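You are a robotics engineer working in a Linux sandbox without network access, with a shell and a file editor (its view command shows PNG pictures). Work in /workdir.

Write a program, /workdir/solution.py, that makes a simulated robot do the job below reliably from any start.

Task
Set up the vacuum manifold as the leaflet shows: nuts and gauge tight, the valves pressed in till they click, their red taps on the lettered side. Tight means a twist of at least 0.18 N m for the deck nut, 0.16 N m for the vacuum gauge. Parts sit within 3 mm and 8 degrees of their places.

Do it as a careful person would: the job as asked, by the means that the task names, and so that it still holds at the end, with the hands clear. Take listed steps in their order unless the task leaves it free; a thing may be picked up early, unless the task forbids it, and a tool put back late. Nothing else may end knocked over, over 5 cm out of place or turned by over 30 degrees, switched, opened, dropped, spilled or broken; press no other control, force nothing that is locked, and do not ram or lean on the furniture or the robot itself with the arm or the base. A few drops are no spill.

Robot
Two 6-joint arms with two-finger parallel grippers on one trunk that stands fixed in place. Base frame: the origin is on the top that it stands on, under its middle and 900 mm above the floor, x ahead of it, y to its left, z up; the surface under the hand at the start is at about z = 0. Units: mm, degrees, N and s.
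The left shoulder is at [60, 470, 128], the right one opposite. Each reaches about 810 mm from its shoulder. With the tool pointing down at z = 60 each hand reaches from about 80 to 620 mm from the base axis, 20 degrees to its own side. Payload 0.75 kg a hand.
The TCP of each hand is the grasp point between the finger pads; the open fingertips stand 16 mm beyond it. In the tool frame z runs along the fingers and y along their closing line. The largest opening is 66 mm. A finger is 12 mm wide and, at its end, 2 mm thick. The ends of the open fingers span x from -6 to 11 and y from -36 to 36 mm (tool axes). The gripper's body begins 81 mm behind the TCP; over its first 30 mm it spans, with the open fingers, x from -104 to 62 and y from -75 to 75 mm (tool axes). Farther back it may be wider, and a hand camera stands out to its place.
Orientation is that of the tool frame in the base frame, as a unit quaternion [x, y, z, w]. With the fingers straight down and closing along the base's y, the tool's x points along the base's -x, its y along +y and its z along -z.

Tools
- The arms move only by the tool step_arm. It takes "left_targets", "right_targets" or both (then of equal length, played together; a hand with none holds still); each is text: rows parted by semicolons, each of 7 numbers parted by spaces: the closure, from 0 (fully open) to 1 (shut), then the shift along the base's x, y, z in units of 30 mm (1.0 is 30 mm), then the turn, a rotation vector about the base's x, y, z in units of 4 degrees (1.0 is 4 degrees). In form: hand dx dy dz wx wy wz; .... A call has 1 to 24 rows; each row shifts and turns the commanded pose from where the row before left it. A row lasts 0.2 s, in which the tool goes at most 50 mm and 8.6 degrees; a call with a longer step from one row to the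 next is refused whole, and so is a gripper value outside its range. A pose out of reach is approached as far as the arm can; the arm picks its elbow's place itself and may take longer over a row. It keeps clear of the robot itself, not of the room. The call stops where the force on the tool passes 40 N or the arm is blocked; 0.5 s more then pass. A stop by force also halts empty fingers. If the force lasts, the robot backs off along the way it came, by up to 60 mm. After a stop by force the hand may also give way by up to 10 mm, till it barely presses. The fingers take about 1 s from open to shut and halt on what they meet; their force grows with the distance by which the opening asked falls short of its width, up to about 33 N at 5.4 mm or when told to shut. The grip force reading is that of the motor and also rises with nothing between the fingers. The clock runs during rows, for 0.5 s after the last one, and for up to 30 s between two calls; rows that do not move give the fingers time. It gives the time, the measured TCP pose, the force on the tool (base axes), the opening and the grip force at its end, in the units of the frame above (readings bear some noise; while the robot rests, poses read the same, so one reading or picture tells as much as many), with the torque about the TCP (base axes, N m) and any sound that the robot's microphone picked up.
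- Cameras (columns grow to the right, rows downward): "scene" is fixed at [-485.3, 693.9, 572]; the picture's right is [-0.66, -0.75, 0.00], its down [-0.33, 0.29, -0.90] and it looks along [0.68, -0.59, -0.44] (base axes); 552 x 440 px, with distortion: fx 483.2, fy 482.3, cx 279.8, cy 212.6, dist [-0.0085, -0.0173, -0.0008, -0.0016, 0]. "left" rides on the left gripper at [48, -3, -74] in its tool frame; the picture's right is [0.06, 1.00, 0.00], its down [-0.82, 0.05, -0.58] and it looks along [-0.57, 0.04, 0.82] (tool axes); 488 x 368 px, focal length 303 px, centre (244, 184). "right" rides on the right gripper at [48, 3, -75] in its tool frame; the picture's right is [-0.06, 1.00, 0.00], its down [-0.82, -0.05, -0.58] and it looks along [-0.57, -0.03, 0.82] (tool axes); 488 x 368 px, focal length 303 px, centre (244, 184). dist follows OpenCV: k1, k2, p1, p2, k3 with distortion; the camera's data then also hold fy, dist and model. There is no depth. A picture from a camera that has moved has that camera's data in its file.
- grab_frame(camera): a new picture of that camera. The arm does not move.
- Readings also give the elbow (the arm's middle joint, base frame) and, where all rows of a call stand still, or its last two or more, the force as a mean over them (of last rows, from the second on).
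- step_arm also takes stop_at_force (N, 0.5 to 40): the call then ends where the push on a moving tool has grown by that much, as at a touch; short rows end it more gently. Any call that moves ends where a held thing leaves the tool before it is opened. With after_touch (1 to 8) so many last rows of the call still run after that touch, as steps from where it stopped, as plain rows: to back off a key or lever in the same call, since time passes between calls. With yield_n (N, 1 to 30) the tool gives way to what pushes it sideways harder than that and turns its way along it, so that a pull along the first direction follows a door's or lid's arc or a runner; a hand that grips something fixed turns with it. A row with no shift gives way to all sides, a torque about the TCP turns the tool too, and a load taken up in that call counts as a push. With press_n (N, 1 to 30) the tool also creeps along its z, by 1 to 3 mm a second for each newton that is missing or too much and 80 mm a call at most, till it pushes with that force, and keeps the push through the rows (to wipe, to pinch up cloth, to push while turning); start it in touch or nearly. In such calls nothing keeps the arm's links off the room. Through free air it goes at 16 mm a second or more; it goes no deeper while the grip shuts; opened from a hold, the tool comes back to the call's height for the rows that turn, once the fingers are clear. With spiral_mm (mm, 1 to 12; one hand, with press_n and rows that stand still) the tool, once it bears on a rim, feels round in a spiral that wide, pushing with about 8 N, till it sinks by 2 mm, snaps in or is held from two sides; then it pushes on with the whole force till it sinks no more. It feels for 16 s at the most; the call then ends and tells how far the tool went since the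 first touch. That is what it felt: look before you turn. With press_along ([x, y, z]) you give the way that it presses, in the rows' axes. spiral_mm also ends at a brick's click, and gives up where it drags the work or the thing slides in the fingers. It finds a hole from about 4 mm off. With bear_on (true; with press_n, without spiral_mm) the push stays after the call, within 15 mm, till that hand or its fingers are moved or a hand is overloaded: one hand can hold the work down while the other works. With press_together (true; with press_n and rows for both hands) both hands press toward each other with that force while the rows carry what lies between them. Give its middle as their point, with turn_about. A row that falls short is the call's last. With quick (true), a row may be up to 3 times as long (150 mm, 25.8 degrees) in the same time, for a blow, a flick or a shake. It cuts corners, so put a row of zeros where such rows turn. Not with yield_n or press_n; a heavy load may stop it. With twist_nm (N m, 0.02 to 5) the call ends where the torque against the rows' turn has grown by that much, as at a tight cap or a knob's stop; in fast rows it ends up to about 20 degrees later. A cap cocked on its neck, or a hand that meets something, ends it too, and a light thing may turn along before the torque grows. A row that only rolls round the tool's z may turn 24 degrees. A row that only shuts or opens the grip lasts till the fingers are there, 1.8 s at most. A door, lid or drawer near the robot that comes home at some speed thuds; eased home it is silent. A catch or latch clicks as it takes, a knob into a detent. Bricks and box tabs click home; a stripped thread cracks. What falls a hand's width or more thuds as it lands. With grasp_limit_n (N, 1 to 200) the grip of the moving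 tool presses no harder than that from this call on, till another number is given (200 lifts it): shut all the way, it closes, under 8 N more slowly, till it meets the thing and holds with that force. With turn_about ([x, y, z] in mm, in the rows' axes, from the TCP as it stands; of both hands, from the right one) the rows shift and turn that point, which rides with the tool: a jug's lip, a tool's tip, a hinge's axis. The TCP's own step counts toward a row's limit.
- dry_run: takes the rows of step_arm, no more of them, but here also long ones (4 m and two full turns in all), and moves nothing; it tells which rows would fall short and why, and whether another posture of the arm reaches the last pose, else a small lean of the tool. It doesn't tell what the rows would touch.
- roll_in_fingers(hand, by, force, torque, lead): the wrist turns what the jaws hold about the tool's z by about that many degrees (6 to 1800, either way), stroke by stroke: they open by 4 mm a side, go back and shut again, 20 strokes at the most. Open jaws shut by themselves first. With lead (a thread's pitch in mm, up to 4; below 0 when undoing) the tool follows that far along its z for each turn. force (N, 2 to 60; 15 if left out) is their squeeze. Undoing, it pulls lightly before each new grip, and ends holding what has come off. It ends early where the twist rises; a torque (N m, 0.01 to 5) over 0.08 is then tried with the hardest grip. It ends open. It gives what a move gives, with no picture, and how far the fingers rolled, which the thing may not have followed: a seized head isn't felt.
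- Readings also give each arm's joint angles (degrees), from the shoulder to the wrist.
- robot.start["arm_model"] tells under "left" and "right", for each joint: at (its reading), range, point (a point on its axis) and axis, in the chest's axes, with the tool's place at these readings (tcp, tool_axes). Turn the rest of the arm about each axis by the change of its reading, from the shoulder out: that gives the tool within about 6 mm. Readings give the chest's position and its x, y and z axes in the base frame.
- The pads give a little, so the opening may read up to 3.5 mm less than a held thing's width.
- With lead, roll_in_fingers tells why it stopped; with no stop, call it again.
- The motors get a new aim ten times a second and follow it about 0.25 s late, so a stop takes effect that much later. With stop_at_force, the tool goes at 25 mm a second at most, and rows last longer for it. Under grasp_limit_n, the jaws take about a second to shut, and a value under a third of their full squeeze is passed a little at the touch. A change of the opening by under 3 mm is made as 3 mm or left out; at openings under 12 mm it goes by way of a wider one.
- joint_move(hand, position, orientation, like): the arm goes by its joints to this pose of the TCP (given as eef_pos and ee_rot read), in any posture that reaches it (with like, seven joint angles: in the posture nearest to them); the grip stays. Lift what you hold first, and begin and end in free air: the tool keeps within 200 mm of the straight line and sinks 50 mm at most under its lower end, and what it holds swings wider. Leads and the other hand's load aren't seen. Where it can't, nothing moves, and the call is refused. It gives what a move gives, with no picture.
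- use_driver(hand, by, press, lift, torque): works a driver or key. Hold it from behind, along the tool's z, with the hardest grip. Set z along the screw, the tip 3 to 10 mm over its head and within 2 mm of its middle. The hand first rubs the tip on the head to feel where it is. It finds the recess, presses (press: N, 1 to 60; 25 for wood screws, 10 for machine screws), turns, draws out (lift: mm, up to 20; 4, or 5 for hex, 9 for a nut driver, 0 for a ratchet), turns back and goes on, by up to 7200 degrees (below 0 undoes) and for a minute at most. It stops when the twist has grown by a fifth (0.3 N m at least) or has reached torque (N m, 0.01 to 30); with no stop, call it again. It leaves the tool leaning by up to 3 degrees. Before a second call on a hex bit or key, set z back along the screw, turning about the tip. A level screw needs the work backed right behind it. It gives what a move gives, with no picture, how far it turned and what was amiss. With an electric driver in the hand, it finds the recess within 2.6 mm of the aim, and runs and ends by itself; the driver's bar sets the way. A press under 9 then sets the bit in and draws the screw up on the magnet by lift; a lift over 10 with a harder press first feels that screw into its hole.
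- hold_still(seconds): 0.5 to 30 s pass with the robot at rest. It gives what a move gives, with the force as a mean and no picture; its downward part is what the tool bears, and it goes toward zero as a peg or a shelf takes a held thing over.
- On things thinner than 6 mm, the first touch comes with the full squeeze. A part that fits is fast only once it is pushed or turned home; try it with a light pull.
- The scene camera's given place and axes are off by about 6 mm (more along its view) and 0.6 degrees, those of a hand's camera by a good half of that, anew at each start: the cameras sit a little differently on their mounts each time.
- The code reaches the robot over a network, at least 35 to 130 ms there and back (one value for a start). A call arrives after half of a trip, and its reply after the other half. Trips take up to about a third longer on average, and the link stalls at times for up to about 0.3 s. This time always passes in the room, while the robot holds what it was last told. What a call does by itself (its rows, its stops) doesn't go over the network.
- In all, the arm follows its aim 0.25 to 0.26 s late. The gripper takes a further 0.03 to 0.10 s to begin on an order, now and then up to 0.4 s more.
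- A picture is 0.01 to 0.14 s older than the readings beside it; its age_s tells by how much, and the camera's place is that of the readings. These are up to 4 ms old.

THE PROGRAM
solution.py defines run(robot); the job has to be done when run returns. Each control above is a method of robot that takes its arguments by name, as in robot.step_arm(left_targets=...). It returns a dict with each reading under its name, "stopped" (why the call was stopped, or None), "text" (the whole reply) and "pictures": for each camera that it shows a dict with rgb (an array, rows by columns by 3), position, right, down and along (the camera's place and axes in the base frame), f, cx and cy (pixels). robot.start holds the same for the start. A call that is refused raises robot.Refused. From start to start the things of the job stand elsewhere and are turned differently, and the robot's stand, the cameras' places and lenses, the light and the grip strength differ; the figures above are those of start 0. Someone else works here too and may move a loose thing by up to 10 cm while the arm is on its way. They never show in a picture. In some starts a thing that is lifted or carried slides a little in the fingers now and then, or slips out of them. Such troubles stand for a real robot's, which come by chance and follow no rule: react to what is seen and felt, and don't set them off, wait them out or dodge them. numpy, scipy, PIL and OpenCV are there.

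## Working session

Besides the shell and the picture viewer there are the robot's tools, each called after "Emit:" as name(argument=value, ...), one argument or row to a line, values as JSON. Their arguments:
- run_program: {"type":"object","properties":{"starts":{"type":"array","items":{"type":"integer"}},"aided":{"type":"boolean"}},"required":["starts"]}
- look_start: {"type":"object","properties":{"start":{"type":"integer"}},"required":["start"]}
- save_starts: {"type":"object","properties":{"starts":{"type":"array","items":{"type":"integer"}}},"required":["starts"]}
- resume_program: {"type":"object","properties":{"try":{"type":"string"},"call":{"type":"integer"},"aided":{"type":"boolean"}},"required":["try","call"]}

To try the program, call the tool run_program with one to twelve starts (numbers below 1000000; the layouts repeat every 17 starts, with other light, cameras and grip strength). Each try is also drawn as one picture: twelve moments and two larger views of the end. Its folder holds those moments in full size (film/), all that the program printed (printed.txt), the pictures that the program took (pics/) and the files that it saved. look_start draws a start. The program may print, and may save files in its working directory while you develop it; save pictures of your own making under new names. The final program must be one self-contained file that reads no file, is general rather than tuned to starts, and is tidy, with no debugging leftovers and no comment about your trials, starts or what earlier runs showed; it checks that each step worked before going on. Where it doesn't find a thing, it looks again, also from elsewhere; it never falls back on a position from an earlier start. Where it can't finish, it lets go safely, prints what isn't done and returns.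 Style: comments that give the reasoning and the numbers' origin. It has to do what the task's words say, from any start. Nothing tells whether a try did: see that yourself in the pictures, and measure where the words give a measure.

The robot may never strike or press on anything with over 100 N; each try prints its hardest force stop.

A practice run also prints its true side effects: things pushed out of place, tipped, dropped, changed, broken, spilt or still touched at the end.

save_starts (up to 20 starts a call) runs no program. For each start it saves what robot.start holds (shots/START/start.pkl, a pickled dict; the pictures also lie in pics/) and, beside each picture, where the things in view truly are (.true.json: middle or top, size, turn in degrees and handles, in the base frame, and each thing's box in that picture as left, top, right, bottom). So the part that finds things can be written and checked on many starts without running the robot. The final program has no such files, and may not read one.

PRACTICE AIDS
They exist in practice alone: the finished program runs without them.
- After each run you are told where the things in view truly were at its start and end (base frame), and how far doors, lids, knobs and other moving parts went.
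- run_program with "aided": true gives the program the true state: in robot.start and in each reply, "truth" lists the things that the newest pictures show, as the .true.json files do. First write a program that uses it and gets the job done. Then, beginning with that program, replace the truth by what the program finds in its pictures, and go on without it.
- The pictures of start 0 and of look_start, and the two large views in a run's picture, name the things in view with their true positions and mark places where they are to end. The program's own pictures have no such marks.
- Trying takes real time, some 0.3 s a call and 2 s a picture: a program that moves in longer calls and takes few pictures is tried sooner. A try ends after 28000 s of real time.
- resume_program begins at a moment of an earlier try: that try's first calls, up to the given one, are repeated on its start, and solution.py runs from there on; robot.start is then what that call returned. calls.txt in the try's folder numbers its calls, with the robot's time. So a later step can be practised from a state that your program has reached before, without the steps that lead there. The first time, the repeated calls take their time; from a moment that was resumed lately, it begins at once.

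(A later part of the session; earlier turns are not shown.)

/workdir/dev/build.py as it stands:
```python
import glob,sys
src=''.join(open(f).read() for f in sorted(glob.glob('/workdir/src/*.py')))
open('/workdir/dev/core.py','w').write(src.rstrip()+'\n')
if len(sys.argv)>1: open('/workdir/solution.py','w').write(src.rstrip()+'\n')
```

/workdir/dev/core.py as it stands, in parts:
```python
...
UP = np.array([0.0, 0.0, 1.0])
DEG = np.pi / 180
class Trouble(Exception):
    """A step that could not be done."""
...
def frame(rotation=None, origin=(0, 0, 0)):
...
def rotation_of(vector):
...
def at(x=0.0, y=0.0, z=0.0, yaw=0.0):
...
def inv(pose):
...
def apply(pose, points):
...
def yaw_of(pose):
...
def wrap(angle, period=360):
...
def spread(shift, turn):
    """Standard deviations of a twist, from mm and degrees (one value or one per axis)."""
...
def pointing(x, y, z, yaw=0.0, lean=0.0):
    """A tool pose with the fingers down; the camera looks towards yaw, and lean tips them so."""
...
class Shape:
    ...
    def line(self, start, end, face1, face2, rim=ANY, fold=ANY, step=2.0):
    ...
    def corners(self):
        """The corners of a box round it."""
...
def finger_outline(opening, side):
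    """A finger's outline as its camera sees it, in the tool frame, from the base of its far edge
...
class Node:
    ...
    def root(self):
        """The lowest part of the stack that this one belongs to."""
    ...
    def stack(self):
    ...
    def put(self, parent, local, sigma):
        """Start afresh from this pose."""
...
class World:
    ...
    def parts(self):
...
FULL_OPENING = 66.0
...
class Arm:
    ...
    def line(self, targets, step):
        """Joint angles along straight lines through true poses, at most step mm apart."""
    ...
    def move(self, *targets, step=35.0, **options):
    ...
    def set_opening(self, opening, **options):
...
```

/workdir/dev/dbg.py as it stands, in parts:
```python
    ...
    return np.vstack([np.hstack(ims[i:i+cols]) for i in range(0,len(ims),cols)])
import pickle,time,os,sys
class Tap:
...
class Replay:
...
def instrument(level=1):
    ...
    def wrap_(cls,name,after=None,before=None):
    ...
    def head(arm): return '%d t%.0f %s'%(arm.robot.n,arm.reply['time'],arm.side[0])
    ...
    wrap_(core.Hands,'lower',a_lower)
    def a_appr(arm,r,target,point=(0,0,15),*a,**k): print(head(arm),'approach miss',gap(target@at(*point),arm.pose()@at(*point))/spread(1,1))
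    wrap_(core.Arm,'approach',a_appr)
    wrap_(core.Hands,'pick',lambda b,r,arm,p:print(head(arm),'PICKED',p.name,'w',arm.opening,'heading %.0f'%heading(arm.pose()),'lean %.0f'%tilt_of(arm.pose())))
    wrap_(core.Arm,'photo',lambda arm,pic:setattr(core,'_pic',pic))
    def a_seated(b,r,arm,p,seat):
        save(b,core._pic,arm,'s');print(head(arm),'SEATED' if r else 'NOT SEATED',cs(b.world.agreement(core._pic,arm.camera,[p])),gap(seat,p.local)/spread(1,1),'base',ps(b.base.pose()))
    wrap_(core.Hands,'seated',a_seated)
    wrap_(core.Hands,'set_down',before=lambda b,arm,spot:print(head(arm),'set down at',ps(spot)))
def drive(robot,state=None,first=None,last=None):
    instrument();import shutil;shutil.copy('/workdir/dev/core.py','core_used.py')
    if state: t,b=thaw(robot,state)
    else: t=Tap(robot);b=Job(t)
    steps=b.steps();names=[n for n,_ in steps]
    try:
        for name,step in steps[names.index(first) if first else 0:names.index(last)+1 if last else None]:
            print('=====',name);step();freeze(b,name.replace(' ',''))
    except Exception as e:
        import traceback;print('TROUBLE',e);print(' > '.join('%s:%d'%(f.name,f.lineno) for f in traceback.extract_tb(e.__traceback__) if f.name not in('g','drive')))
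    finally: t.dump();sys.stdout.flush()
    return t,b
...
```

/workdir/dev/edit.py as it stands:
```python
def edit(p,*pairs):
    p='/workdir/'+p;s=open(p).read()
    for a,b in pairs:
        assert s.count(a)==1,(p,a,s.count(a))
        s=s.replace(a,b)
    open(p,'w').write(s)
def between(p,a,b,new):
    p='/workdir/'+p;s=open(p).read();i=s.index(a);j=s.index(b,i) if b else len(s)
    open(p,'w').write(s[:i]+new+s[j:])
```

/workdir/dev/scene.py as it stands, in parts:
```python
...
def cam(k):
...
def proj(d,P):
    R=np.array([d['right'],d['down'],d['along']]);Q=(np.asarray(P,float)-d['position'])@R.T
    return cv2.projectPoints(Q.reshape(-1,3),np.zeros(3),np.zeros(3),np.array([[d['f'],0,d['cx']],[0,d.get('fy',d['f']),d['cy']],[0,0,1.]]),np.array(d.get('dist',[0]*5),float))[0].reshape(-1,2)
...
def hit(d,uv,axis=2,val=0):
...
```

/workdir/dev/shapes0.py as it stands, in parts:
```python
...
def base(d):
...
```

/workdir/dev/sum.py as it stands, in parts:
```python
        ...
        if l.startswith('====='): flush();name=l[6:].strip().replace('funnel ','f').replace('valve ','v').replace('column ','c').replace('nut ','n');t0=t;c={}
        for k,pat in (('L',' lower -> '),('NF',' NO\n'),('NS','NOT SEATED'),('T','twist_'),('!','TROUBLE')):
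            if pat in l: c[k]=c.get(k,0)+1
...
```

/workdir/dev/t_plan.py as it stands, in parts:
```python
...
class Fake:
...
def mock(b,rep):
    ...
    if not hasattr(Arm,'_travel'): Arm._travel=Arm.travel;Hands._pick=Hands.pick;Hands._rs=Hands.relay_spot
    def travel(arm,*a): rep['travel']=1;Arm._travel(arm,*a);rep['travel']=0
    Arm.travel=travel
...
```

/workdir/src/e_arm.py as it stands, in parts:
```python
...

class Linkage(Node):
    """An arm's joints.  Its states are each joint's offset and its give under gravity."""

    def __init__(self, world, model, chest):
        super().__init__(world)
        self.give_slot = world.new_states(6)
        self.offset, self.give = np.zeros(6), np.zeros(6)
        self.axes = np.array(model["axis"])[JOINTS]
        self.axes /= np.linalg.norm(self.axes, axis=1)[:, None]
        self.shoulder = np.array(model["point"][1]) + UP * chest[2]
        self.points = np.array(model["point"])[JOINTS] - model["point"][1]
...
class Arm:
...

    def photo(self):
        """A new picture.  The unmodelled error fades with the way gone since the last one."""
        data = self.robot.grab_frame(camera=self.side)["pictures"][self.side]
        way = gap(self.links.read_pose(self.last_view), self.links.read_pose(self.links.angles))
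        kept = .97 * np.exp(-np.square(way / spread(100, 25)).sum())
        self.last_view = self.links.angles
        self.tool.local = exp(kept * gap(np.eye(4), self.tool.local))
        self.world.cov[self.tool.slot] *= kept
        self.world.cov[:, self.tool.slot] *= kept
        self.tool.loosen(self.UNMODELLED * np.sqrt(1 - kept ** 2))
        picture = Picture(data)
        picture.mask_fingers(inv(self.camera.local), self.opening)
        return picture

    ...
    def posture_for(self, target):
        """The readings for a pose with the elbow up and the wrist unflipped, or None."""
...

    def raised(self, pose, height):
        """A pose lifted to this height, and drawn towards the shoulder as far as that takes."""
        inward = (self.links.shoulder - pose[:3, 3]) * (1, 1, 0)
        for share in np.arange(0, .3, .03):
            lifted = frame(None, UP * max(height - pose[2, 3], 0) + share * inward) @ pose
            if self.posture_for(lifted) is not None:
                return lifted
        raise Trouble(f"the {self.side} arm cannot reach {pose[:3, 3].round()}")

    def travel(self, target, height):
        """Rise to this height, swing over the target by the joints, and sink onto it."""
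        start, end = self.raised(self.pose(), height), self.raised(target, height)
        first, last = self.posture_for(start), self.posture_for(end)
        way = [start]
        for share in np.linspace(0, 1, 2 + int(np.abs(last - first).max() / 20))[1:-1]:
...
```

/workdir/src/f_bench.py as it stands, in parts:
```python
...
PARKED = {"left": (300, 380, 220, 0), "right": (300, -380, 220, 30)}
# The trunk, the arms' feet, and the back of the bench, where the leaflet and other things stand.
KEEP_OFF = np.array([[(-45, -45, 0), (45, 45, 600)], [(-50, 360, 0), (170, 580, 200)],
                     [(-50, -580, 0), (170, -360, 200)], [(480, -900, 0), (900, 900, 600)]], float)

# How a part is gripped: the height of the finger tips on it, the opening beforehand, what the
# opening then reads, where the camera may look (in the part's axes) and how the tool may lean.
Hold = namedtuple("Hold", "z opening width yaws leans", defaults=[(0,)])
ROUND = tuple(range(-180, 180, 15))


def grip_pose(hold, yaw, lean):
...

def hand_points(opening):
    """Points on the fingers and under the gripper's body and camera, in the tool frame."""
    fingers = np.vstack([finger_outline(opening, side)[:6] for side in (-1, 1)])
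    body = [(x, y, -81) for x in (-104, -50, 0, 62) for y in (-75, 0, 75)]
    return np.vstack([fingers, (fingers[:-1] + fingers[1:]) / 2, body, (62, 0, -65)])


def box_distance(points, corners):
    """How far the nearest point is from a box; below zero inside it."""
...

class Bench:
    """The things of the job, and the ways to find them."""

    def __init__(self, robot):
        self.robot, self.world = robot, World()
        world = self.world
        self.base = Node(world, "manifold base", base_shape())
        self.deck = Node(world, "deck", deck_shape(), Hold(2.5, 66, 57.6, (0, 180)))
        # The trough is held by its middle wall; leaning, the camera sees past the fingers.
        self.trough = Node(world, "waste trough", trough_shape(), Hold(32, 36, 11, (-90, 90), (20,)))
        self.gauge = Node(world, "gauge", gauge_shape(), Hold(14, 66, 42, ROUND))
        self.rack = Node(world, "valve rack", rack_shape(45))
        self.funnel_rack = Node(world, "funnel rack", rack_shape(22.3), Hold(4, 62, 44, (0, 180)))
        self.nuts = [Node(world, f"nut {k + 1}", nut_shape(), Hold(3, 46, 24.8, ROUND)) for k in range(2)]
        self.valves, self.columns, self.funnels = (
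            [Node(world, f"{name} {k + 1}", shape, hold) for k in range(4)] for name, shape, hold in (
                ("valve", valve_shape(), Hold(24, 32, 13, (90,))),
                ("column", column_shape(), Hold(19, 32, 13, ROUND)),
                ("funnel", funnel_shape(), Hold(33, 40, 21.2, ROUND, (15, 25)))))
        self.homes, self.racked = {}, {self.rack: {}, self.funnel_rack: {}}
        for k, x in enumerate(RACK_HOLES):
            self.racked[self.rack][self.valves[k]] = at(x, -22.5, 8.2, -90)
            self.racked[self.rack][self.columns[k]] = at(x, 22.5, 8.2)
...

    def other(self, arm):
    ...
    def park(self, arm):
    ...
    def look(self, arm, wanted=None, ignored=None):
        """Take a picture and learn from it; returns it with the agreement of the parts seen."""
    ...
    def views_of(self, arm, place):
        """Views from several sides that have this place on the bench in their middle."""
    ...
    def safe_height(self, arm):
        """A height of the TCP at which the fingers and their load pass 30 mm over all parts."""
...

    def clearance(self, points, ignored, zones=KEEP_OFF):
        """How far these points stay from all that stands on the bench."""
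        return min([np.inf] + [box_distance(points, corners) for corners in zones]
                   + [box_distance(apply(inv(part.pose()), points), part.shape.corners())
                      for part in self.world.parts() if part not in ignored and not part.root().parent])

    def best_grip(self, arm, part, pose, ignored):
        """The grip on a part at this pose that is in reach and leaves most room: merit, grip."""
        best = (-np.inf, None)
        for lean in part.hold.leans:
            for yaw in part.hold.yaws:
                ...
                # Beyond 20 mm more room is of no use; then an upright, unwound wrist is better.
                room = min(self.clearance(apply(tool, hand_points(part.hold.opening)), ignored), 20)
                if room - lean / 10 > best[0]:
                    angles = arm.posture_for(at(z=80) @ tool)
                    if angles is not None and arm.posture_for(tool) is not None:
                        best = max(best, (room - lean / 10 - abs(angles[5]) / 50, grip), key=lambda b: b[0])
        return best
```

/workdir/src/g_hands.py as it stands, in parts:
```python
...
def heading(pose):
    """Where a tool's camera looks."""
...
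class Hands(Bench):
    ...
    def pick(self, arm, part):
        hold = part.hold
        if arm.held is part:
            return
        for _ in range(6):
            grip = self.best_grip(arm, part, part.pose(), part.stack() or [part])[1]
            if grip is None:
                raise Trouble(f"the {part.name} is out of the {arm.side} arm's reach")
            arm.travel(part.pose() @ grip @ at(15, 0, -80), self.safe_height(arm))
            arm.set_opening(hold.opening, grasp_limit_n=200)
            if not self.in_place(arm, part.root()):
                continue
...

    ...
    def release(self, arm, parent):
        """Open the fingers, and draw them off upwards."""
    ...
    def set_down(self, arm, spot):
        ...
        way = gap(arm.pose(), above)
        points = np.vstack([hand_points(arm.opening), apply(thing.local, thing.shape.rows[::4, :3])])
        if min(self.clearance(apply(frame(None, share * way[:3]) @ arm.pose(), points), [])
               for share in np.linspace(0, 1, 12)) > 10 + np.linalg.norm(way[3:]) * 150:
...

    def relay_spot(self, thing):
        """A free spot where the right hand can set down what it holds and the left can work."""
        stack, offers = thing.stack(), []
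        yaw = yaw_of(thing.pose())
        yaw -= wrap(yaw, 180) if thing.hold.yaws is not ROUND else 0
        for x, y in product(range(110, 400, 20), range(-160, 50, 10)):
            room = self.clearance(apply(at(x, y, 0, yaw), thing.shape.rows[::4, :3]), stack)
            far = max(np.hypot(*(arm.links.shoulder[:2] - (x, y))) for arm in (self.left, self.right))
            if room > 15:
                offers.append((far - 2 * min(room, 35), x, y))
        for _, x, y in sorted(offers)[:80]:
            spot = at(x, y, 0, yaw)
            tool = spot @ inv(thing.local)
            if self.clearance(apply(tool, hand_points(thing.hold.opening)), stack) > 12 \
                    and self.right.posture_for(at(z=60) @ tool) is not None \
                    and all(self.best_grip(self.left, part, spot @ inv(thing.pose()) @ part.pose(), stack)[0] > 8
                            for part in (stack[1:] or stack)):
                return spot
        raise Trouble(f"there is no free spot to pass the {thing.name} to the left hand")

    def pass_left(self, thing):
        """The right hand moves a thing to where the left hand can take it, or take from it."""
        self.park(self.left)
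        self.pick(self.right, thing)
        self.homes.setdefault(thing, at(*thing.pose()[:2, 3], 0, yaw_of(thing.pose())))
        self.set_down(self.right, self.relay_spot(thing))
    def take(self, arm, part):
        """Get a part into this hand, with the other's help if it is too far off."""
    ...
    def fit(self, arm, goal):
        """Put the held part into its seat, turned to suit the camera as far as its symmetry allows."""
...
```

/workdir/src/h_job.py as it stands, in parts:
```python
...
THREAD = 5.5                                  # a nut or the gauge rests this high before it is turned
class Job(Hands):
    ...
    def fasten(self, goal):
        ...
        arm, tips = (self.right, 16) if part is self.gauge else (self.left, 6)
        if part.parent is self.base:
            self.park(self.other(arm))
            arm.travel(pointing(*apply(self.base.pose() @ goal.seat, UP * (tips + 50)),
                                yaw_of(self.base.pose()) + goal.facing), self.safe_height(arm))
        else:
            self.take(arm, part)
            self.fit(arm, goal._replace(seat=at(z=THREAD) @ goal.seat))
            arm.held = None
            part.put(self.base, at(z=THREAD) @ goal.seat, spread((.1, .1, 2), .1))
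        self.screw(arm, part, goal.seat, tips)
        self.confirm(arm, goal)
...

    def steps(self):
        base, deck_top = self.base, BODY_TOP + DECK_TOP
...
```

View /workdir/dev/m.png

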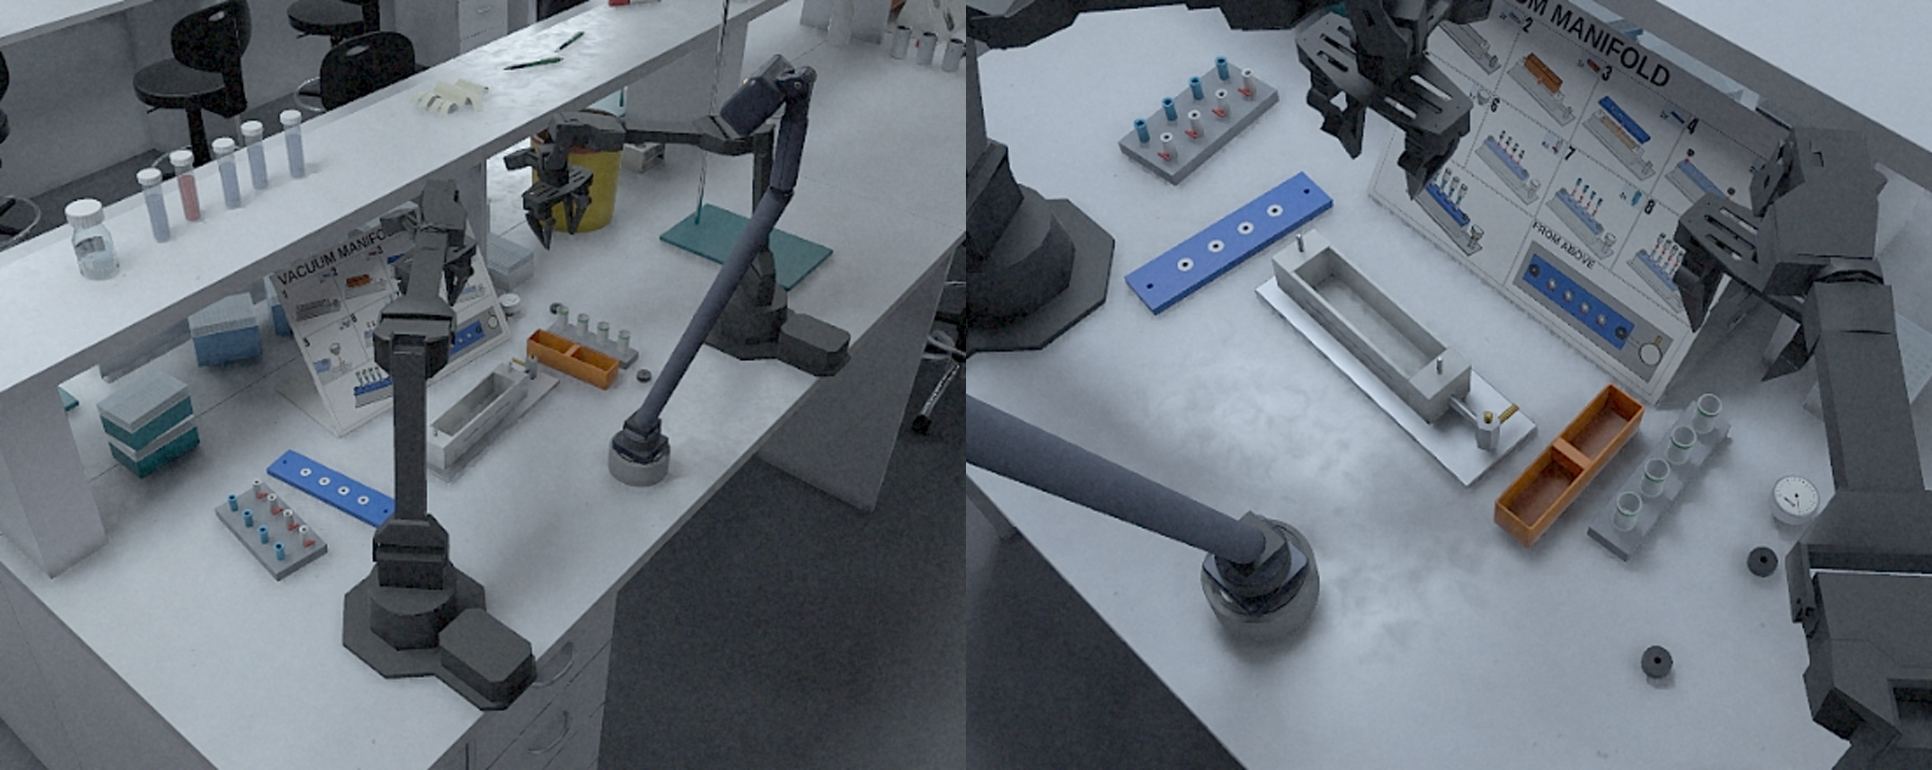

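```bash
cd /workdir && python - <<'E'
import sys;sys.path.insert(0,'/workdir/dev')
from scene import *
np.set_printoptions(precision=0,suppress=True)
d=cam(11);f=lambda u,v:(u/1.75,v/1.75)
for n,uv in (('support',(55,577)),('support',(105,545)),('leaf bl',(338,435)),('leaf br',(510,340)),('leaf back',(272,392)),('teal',(138,475)),('teal',(198,440)),('blue box',(200,365)),('grey box',(533,275)),('foot',(343,640)),('foot',(345,592)),('foot',(484,585)),('foot',(375,672))): print(n,hit(d,f(*uv)))
p=hit(d,f(105,545));print('support top',hit(d,f(62,388),0,p[0]),'shelf top edge',hit(d,f(60,363),0,p[0]-20),hit(d,f(700,10),0,p[0]-20))
p=hit(d,f(338,435));print('leaf top',hit(d,f(272,272),1,p[1]))
print('trunk', [hit(d,f(*uv),1,0) for uv in ((640,445),(650,410),(785,190),(800,85))])
d=cam(14)
for n,uv in (('leaf bl',(406,192)),('leaf br',(684,402)),('foot',(148,240)),('foot',(138,302)),('foot',(110,205)),('foot',(75,350))): print(n,hit(d,f(*uv)))
p=hit(d,f(684,402));print('leaf top',hit(d,f(809,125),1,p[1]))
print('trunk', [hit(d,f(*uv),1,0) for uv in ((290,545),(0,430),(352,590))])
# orthophotos of the leaflet's foot from all scene cameras
xs=np.arange(620,0,-2.5);ys=np.arange(620,-420,-2.5);G=np.stack(np.meshgrid(xs,ys,[0.],indexing='ij'),-1)[:,:,0]
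ims=[]
for k in range(17):
    d=cam(k);uv=proj(d,G.reshape(-1,3)).reshape(*G.shape[:2],2).astype(np.float32)
    im=cv2.remap((255*(d['rgb'][:,:,::-1]/255.)**.6).astype(np.uint8),uv,None,cv2.INTER_LINEAR)
    for x in (200,300,400,500): cv2.line(im,(0,int((620-x)/2.5)),(420,int((620-x)/2.5)),(0,255,255),1)
    for y in (-200,0,200,400): cv2.line(im,(int((620-y)/2.5),0),(int((620-y)/2.5),300),(0,255,255),1)
    cv2.putText(im,str(k),(5,18),0,.6,(0,0,255),2);ims.append(im)
ims+=[ims[0]*0]*3
cv2.imwrite('/workdir/dev/m.png',np.vstack([np.hstack(ims[i:i+4]) for i in range(0,20,4)]))
E
```

```text
support [505. 772.   0.]
support [503. 687.   0.]
leaf bl [419. 282.   0.]
leaf br [ 370. -120.    0.]
leaf back [594. 280.   0.]
teal [595. 564.   0.]
teal [591. 446.   0.]
blue box [757. 316.   0.]
grey box [ 479. -325.    0.]
foot [ 97. 572.   0.]
foot [158. 511.   0.]
foot [ 13. 369.   0.]
foot [ 25. 580.  -0.]
support top [503. 675. 304.] shelf top edge [483. 675. 357.] [ 483. -894.  402.]
leaf top [537. 282. 283.]
trunk [array([-8.,  0., 36.]), array([-19.,   0., 118.]), array([-171.,    0.,  567.]), array([-165.,    0.,  704.])]
leaf bl [416. 277.   0.]
leaf br [ 401. -138.    0.]
foot [167. 443.   0.]
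foot [105. 381.   0.]
foot [170. 518.   0.]
foot [ 21. 380.   0.]
leaf top [ 484. -138.  327.]
trunk [array([  5.,   0., 102.]), array([-118.,    0.,  458.]), array([ 48.,   0., -86.])]
```

View /workdir/dev/m.png

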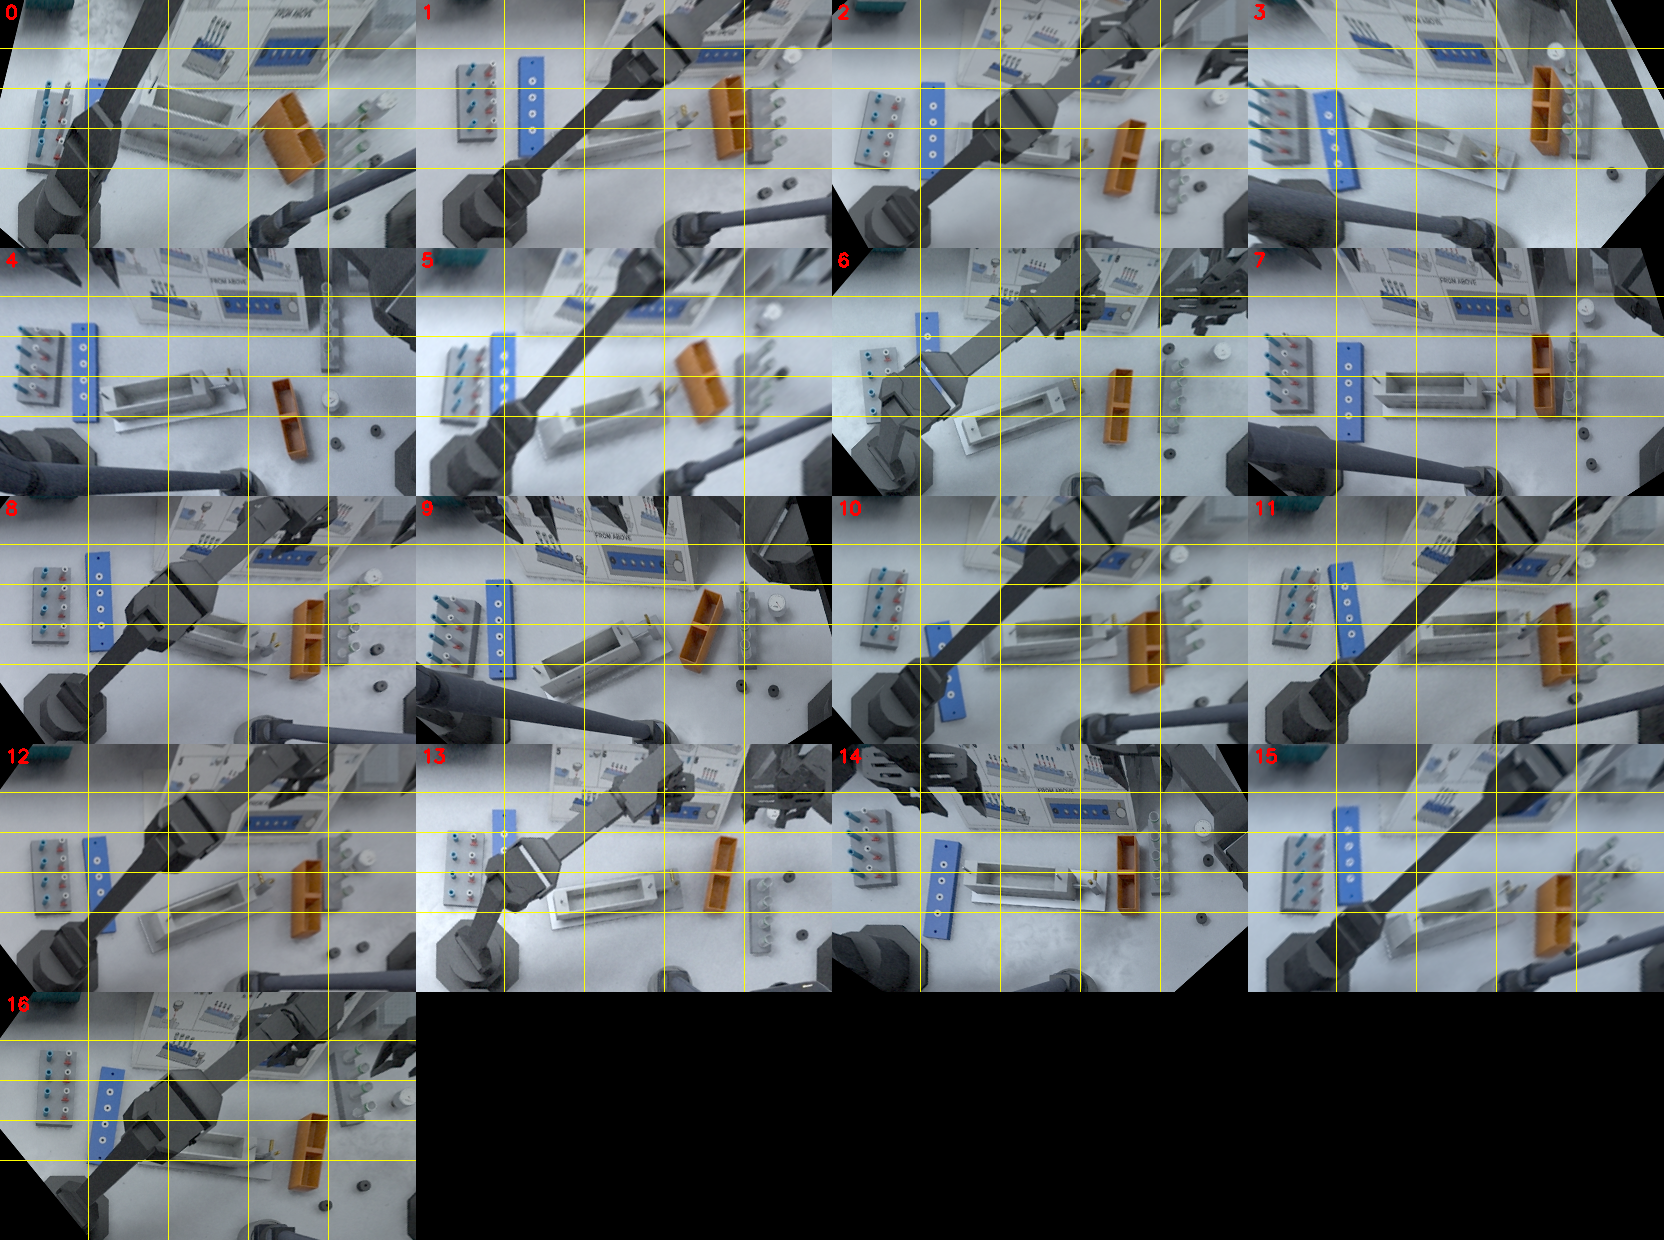

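```bash
cd /workdir && python - <<'E'
import sys;sys.path.insert(0,'/workdir/dev')
from scene import *
ims=[]
for k in (0,3,5,13,1,16):
    d=cam(k);im=cv2.resize((255*(d['rgb'][:,:,::-1]/255.)**.6).astype(np.uint8),None,fx=1.15,fy=1.15,interpolation=cv2.INTER_CUBIC)
    for (x,z),c in (((503,350),(0,0,255)),((503,310),(0,255,0))):
        for y in range(-700,800,40):
            P=np.array([x,y,z]);
            if (P-d['position'])@d['along']>200: cv2.circle(im,tuple((proj(d,P)[0]*1.15).astype(int).tolist()),1,c,-1)
    cv2.putText(im,str(k),(5,18),0,.6,(0,0,255),2);ims.append(im)
cv2.imwrite('/workdir/dev/m.png',np.vstack([np.hstack(ims[i:i+3]) for i in (0,3)]))
E
```

```text
(no output)
```

View /workdir/dev/m.png

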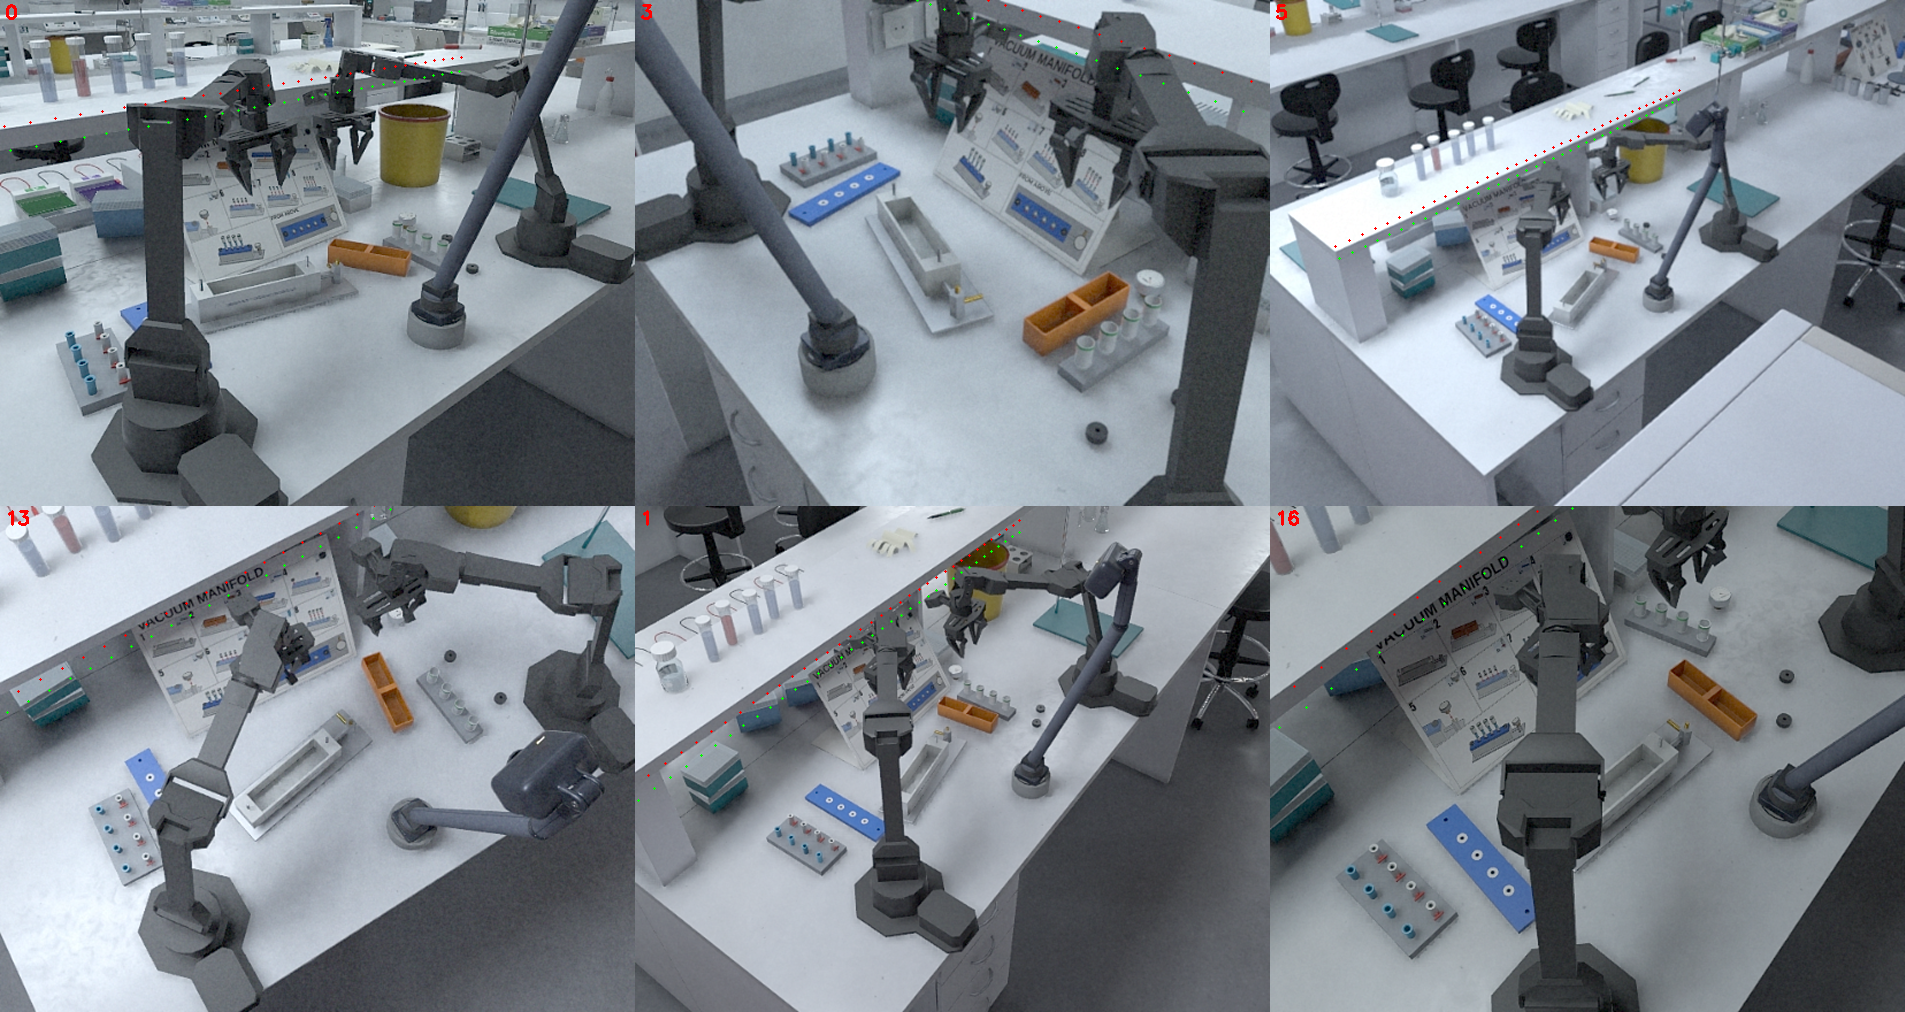

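```bash
cd /workdir && python - <<'E'
import sys;sys.path.insert(0,'dev')
from edit import *
between('src/f_bench.py','# The trunk, the arms','\n# How a part is gripped','')
between('src/f_bench.py','def hand_points','class Bench','')
edit('src/f_bench.py',('''    def clearance(self, points, ignored, zones=KEEP_OFF):
        """How far these points stay from all that stands on the bench."""
        return min([np.inf] + [box_distance(points, corners) for corners in zones]
                   + [box_distance(apply(inv(part.pose()), points), part.shape.corners())
                      for part in self.world.parts() if part not in ignored and not part.root().parent])
''','''    def clearance(self, points, ignored, fixtures=FIXTURES):
        """How far these points stay from all that stands on the bench."""
        return distance(points, fixtures + [(part.pose(), part.shape.corners()) for part in self.world.parts()
                                            if part not in ignored and not part.root().parent])
'''))
edit('src/e_arm.py',('''

class Linkage(Node):''','''
# What the hands keep off, as boxes in their frames, with room for the ways in which the robot may
# stand: the trunk, which leans back, the arms' feet, the leaflet, the shelf, and things under it.
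FIXTURES = [(np.eye(4), np.array(corners, float)) for corners in (
    ((-45, -45, 0), (45, 45, 100)), ((-200, -25, 0), (5, 25, 250)), ((-200, -25, 0), (-30, 25, 700)),
    ((-50, 360, 0), (170, 580, 10)), ((5, 415, 0), (115, 525, 200)),
    ((-50, -580, 0), (170, -360, 10)), ((5, -525, 0), (115, -415, 200)),
    ((470, -900, 300), (900, 900, 360)), ((550, -900, 0), (900, 900, 300)),
    ((475, -380, 0), (900, -230, 70)))]
FIXTURES.append((at(388, 90, 0, -6) @ frame(rotation_of([0, 20 * DEG, 0])), np.array([(0, -235, 0), (200, 240, 320)])))


def hand_points(opening):
    """Points on the fingers, the gripper's body, its camera and the wrist, in the tool frame."""
    fingers = np.vstack([finger_outline(opening, side)[:6] for side in (-1, 1)])
    body = [*product((-50, 0, 50), (-75, 0, 75), [-81]), *product((-104, 62), (-30, 30), (-81, -130))]
    wrist = list(product((-30, 30), (-30, 30), (-180, -230)))
    return np.vstack([fingers, (fingers[:-1] + fingers[1:]) / 2, body, (62, 0, -65), wrist])


def distance(points, boxes):
    """How far the nearest point is from these boxes; below zero inside one."""
    nearest = np.inf
    for pose, (low, high) in boxes:
        local = apply(inv(pose), points)
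        out = np.maximum(low - local, local - high)
        inside = np.minimum(out[:, :2].max(1), 0) * (out[:, 2] < 0)
        nearest = min(nearest, (np.linalg.norm(np.maximum(out, 0), axis=1) + inside).min())
    return nearest


class Linkage(Node):'''))
between('src/e_arm.py','    def raised','    def travel','''    def raised(self, pose, height):
        """A pose lifted to this height, and drawn towards the shoulder for reach and room."""
        inward = (self.links.shoulder - pose[:3, 3]) * (1, 1, 0)
        best, most = None, -np.inf
        for share in np.arange(0, .3, .03):
            lifted = frame(None, UP * max(height - pose[2, 3], 0) + share * inward) @ pose
            room = min(distance(apply(lifted, hand_points(self.opening)), FIXTURES), 15)
            if room > most and self.posture_for(lifted) is not None:
                best, most = lifted, room
        if best is None:
            raise Trouble(f"the {self.side} arm cannot reach {pose[:3, 3].round()}")
        return best

''')
edit('src/f_bench.py',('''                room = min(self.clearance(apply(tool, hand_points(part.hold.opening)), ignored), 20)
''','''                points = apply(tool, hand_points(part.hold.opening))
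                room = min(self.clearance(points, ignored), distance(points + 80 * UP, FIXTURES), 20)
'''))
E
python dev/build.py; export OMP_NUM_THREADS=1 OPENBLAS_NUM_THREADS=1; time (python dev/t_plan.py 0 1 2 3 4 5 6 7 8 >/tmp/a 2>&1 & python dev/t_plan.py 9 10 11 12 13 14 15 16 > /tmp/b 2>&1; wait); cat /tmp/a /tmp/b | sed "s/\.0//g; s/'//g; s/, / /g"
```

```text
0 deck merit-1 | funnel 1 merit5 relay[170 -70] | funnel 2 merit5 | funnel 3 merit5
1 waste trough clear(8 right [284 -118 93]) relay[170 -90] | deck clear(2 left [328 357 84]) | gauge clear(-1 right [440 -254 111]) | column 4 clear(8 left [358 510 167]) | funnel 1 clear(-23 left [65 6 166]) merit5 relay[170 -90] | funnel 2 merit5 | funnel 3 merit5
2 waste trough merit2 | gauge clear(5 right [353 -202 152]) | funnel 1 merit5 relay[170 -80] | funnel 2 merit5 | funnel 3 merit5
3 waste trough clear(-11 right [315 -151 93]) relay[130 -100] | nut 1 !!! there is no free spot to pass the nut 1 to the left hand
4 funnel 1 clear(-9 right [383 -217 61]) merit-19 relay[170 -60] | funnel 2 merit5 | funnel 3 merit5 | tidying up clear(-18 right [393 -209 31])
5 gauge clear(-20 right [460 -263 111]) merit-8 | funnel 1 clear(-23 left [65 6 166]) merit5 relay[170 -90] | funnel 2 merit5 | funnel 3 merit5
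6 waste trough merit3 | valve 1 clear(6 left [182 468 129]) | column 1 clear(5 left [178 509 124]) | funnel 1 merit5 relay[170 -80] | funnel 2 merit5 | funnel 3 merit5
7 waste trough relay[130 -120] | nut 1 !!! there is no free spot to pass the nut 1 to the left hand
8 waste trough merit3 | deck clear(-12 left [352 336 140]) | gauge clear(0 right [353 -203 149]) | funnel 1 merit2 relay[110 -100] | funnel 2 clear(-17 left [56 -7 176]) merit5 | funnel 3 merit5
9 waste trough relay[150 -100] | valve 1 clear(9 left [186 480 129]) | funnel 1 merit2 relay[110 -100] | funnel 2 clear(-17 left [56 -7 176]) merit5 | funnel 3 merit5
10 waste trough relay[110 -140] | deck clear(9 left [168 341 84]) merit-15 | gauge clear(-25 right [433 -191 111]) merit-13 | funnel 1 clear(-18 left [62 -37 150]) merit-1 relay[130 -140] | funnel 2 clear(-22 left [69 0 190]) merit4 | funnel 3 merit4 | funnel 4 merit4
11 waste trough relay[110 -130] | deck clear(-16 left [352 305 142]) | gauge clear(-27 right [451 -188 111]) merit-15 | valve 4 clear(5 left [391 352 154]) | column 4 clear(4 left [360 505 167]) | funnel 1 merit2 relay[110 -100] | funnel 2 clear(-17 left [56 -7 176]) merit5 | funnel 3 merit5
12 waste trough relay[110 -130] | funnel 1 merit2 relay[110 -90] | funnel 2 merit5 | funnel 3 merit5 | funnel 4 merit4
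13 waste trough relay[170 -90] | gauge clear(2 right [436 -245 111]) | funnel 1 merit2 relay[110 -100] | funnel 2 clear(-17 left [56 -7 176]) merit5 | funnel 3 merit5
14 waste trough relay[110 -130] | gauge clear(7 right [351 -216 149]) | column 4 clear(5 left [359 517 167]) | funnel 1 clear(-23 left [37 -3 159]) merit5 relay[110 -130] | funnel 2 merit5 | funnel 3 merit4
15 waste trough merit3 | deck clear(-3 left [350 356 135]) | column 4 clear(9 left [354 503 167]) | funnel 1 merit1 relay[110 -110] | funnel 2 clear(1 left [78 -74 128]) merit5 | funnel 3 clear(1 left [87 -84 121]) merit5
16 waste trough merit3 | valve 4 clear(7 left [389 352 153]) merit-7 | column 3 clear(7 left [356 513 167]) | column 4 clear(-19 left [457 517 124]) merit-7 | funnel 1 clear(5 right [388 -213 101]) merit-11 relay[110 -100] | funnel 2 clear(-17 left [56 -7 176]) merit5 | funnel 3 merit5 | tidying up clear(-9 right [378 -214 31])
real	3m14.015s
user	6m0.832s
sys	0m0.457s
```

```bash
cd /workdir && python - <<'E'
import sys;sys.path.insert(0,'dev')
from edit import *
edit('src/e_arm.py',('''    def photo(self):''','''    def outline(self):
        """Points on the hand and on what it holds, in the tool frame."""
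        load = self.held.stack() if self.held else []
        return np.vstack([hand_points(self.opening)] + [apply(inv(self.pose()) @ part.pose(), part.shape.rows[::4, :3])
                                                        for part in load])

    def photo(self):'''),
('''        best, most = None, -np.inf
''','''        best, most, points = None, -np.inf, self.outline()
'''),("apply(lifted, hand_points(self.opening))","apply(lifted, points)"))
edit('src/f_bench.py',("distance(points + 80 * UP, FIXTURES), 20)","distance(apply(tool @ STAND_OFF, hand), FIXTURES), 20)"),
("                points = apply(tool, hand_points(part.hold.opening))\n",""),
("self.clearance(points, ignored), distance(apply(tool @","self.clearance(apply(tool, hand), ignored), distance(apply(tool @"),
("        best = (-np.inf, None)\n","        best, hand = (-np.inf, None), hand_points(part.hold.opening)\n"),
("if room - lean / 10 > best[0]:","if room - lean / 5 > best[0]:"),("(room - lean / 10 - abs","(room - lean / 5 - abs"),
("arm.posture_for(at(z=80) @ tool)","arm.posture_for(tool @ STAND_OFF)"),
("Hold(14, 66, 42, ROUND)","Hold(14, 66, 42, ROUND, (0, 20))"),
('''ROUND = tuple(range(-180, 180, 15))
''','''ROUND = tuple(range(-180, 180, 15))
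STAND_OFF = at(15, 0, -80)                    # from this far back the camera sees the part whole
'''))
edit('src/g_hands.py',("grip @ at(15, 0, -80)","grip @ STAND_OFF"),
('''        points = np.vstack([hand_points(arm.opening), apply(thing.local, thing.shape.rows[::4, :3])])
''','''        points = arm.outline()
'''))
between('src/g_hands.py','    def relay_spot','    def pass_left','''    def relay_spot(self, thing):
        """A free spot where the right hand can set down what it holds and the left can work."""
        stack, hand, offers = thing.stack(), hand_points(thing.hold.opening), []
        # The right hand should face the middle; a long thing is to lie across the arms' way.
        yaw = yaw_of(thing.pose())
        yaw -= wrap(heading(self.right.pose()) - 70) if thing.hold.yaws is ROUND else wrap(yaw, 180)
        for x, y in product(range(130, 340, 20), range(-170, 50, 10)):
            spot = at(x, y, 0, yaw)
            room = min(self.clearance(apply(spot, thing.shape.rows[::4, :3]), stack),
                       self.clearance(apply(spot @ inv(thing.local), hand), stack))
            far = max(np.hypot(*(arm.links.shoulder[:2] - (x, y))) for arm in (self.left, self.right))
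            if room > 12:
                offers.append((far - 2 * min(room, 35) - min(x, 170), x, y))
        best, most = None, -10
        for _, x, y in sorted(offers)[:60]:
            spot = at(x, y, 0, yaw)
            if most < 10 and self.right.posture_for(at(z=60) @ spot @ inv(thing.local)) is not None:
                merit = min(self.best_grip(self.left, part, spot @ inv(thing.pose()) @ part.pose(), stack)[0]
                            for part in stack[1:] or stack)
                best, most = (spot, merit) if merit > most else (best, most)
        if best is None:
            raise Trouble(f"there is no free spot to pass the {thing.name} to the left hand")
        return best

''')
edit('src/h_job.py',('''        if part.parent is self.base:
            self.park(self.other(arm))
            arm.travel(pointing(*apply(self.base.pose() @ goal.seat, UP * (tips + 50)),
                                yaw_of(self.base.pose()) + goal.facing), self.safe_height(arm))
        else:
            self.take(arm, part)
            self.fit(arm, goal._replace(seat=at(z=THREAD) @ goal.seat))
            arm.held = None
            part.put(self.base, at(z=THREAD) @ goal.seat, spread((.1, .1, 2), .1))
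''','''        if part.parent is not self.base:
            self.take(arm, part)
            self.fit(arm, goal._replace(seat=at(z=THREAD) @ goal.seat))
            self.release(arm, self.base)
            part.put(self.base, at(z=THREAD) @ goal.seat, spread((.1, .1, 2), .1))
        self.park(self.other(arm))
        above = apply(self.base.pose() @ goal.seat, UP * (tips + 50))
        arm.travel(pointing(*above, yaw_of(self.base.pose()) + goal.facing), above[2])
'''))
E
python dev/build.py; export OMP_NUM_THREADS=1 OPENBLAS_NUM_THREADS=1; time (python dev/t_plan.py 0 1 2 3 4 5 6 7 8 >/tmp/a 2>&1 & python dev/t_plan.py 9 10 11 12 13 14 15 16 > /tmp/b 2>&1; wait); cat /tmp/a /tmp/b | sed "s/\.0//g; s/'//g; s/, / /g"
```

```text
0 deck merit-1 | funnel 1 merit3 relay[170 -50] | funnel 2 merit4 | funnel 3 merit4 | funnel 4 merit5
1 waste trough merit3 | deck clear(4 left [326 358 84]) | column 4 clear(8 left [358 510 167]) | funnel 1 merit2 relay[170 -80] | funnel 2 merit4 | funnel 3 merit4 | funnel 4 merit5
2 waste trough merit0 | gauge clear(5 right [353 -202 152]) | funnel 1 merit2 relay[170 -70] | funnel 2 merit4 | funnel 3 merit4 | funnel 4 merit5
3 waste trough clear(-10 right [311 -155 85]) relay[150 -140] | gauge clear(-15 right [430 -191 90]) merit-33 | funnel 1 merit1 relay[170 -110] | funnel 2 merit3 | funnel 3 merit3 | funnel 4 merit5
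4 funnel 1 clear(-9 right [383 -217 61]) merit-19 relay[170 -60] | funnel 2 merit4 | funnel 3 merit4 | funnel 4 merit5 | tidying up clear(-18 right [393 -209 31])
5 waste trough merit4 | funnel 1 merit4 relay[190 -80] | funnel 2 merit4 | funnel 3 merit3 | funnel 4 merit5
6 waste trough merit1 | valve 1 clear(6 left [182 468 129]) merit5 | column 1 clear(5 left [178 509 124]) merit5 | funnel 1 merit2 relay[170 -80] | funnel 2 merit4 | funnel 3 merit4 | funnel 4 merit5
7 waste trough merit1 elbow35 | funnel 1 merit3 relay[170 -120] | funnel 2 merit3 | funnel 3 merit3 | funnel 4 merit5 elbow35
8 waste trough merit1 | gauge clear(0 right [353 -203 149]) | funnel 1 clear(-1 left [66 -74 179]) merit2 relay[170 -100] | funnel 2 merit3 | funnel 3 merit3 | funnel 4 merit5
9 valve 1 clear(9 left [186 480 129]) | funnel 1 merit2 relay[170 -80] | funnel 2 merit4 | funnel 3 merit4 | funnel 4 merit5
10 waste trough merit2 | deck clear(9 left [168 341 84]) merit-15 | gauge clear(0 right [421 -215 96]) merit-14 | funnel 1 merit3 relay[170 -130] | funnel 2 merit3 | funnel 3 merit3 | funnel 4 merit3 elbow34
11 waste trough clear(9 left [239 -113 138]) merit1 | gauge clear(-6 right [433 -215 96]) merit-23 | valve 4 clear(5 left [391 352 154]) | column 4 clear(4 left [360 505 167]) | funnel 1 merit3 elbow37 relay[150 -150] | funnel 2 clear(4 left [82 -110 146]) merit3 elbow34 | funnel 3 merit1 | funnel 4 merit3
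12 waste trough merit1 elbow36 | funnel 1 merit3 relay[170 -120] | funnel 2 merit3 | funnel 3 merit3 elbow36 | funnel 4 merit5
13 gauge clear(6 right [360 -296 166]) | funnel 1 merit2 relay[170 -90] | funnel 2 merit3 | funnel 3 merit3 | funnel 4 merit5
14 waste trough merit1 elbow37 | gauge clear(7 right [351 -216 149]) | column 4 clear(5 left [359 517 167]) | funnel 1 merit3 relay[170 -120] | funnel 2 merit3 | funnel 3 merit3 | funnel 4 merit5
15 waste trough merit1 | deck clear(-3 left [350 356 135]) | column 4 clear(9 left [354 503 167]) | funnel 1 merit2 relay[150 -90] | funnel 2 merit3 | funnel 3 merit3 | funnel 4 merit5
16 waste trough merit1 | valve 4 clear(7 left [389 352 153]) merit0 | column 3 clear(7 left [356 513 167]) | column 4 clear(1 left [364 507 173]) merit-3 | funnel 1 clear(2 right [331 -182 180]) merit-11 relay[170 -110] | funnel 2 merit3 | funnel 3 merit3 | funnel 4 merit5 | tidying up clear(-9 right [378 -214 31])
real	3m18.266s
user	6m9.453s
sys	0m0.469s
```

```bash
cd /workdir && python - <<'E'
import sys;sys.path.insert(0,'dev')
from edit import *
edit('src/f_bench.py',("arm.posture_for(tool) is not None:","arm.posture_for(at(z=45) @ tool) is not None:"))
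edit('src/h_job.py',('''    def steps(self):''','''    def back_off(self):
        """After a trouble: note what was lost, and get the hands up into free air."""
        for arm in self.left, self.right:
            if arm.held and arm.opening < .6 * arm.held.hold.width:
                arm.held.known, arm.held.parent, arm.held = False, None, None
            if not arm.held and arm.closure:
                arm.set_opening(arm.opening + 14)
            if arm.pose()[2, 3] < self.safe_height(arm):
                arm.move(arm.raised(arm.pose(), arm.pose()[2, 3] + 40), step=12)

    def insist(self, name, step):
        """Try a step a few times; each try goes on from the state that the last one left."""
        for _ in range(3):
            try:
                return step()
            except (Trouble, self.robot.Refused) as trouble:
                print(f"{name}: {trouble}")
                self.back_off()
        raise Trouble(f"gave up on the {name}")

    def steps(self):'''))
edit('src/g_hands.py',('''        if arm.held is part:
            return
        if arm is self.left and (''','''        if arm.held is part:
            return
        if not part.known:
            for view in self.views_of(arm, self.left.pose()[:3, 3]) + self.views_of(arm, self.base.pose()[:3, 3]):
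                arm.set_opening(FULL_OPENING)
                arm.travel(pointing(*view), self.safe_height(arm))
                self.look(arm)
            raise SystemError("lost")
        if arm is self.left and ('''))
edit('dev/dbg.py',("print('=====',name);step();","print('=====',name);b.insist(name,step);"),
("    wrap_(core.Hands,'set_down'","    wrap_(core.Job,'back_off',before=lambda b:print(head(b.left),'BACKOFF',' > '.join('%s:%d'%(f.name,f.lineno) for f in traceback.extract_tb(sys.exc_info()[2]) if f.name not in('g','drive'))))\n    wrap_(core.Hands,'set_down'"),
("import pickle,time,os,sys","import pickle,time,os,sys,traceback"),("import traceback;print('TROUBLE'","print('TROUBLE'"))
edit('dev/sum.py',("('!','TROUBLE')","('B','BACKOFF'),('!','TROUBLE')"))
E
python dev/build.py; cat solution.py
```

```text
import sys; sys.path.insert(0,'/workdir/dev')
from dbg import *
def run(robot):
    sys.stdout=open('log.txt','w',buffering=1)
    drive(robot)
```

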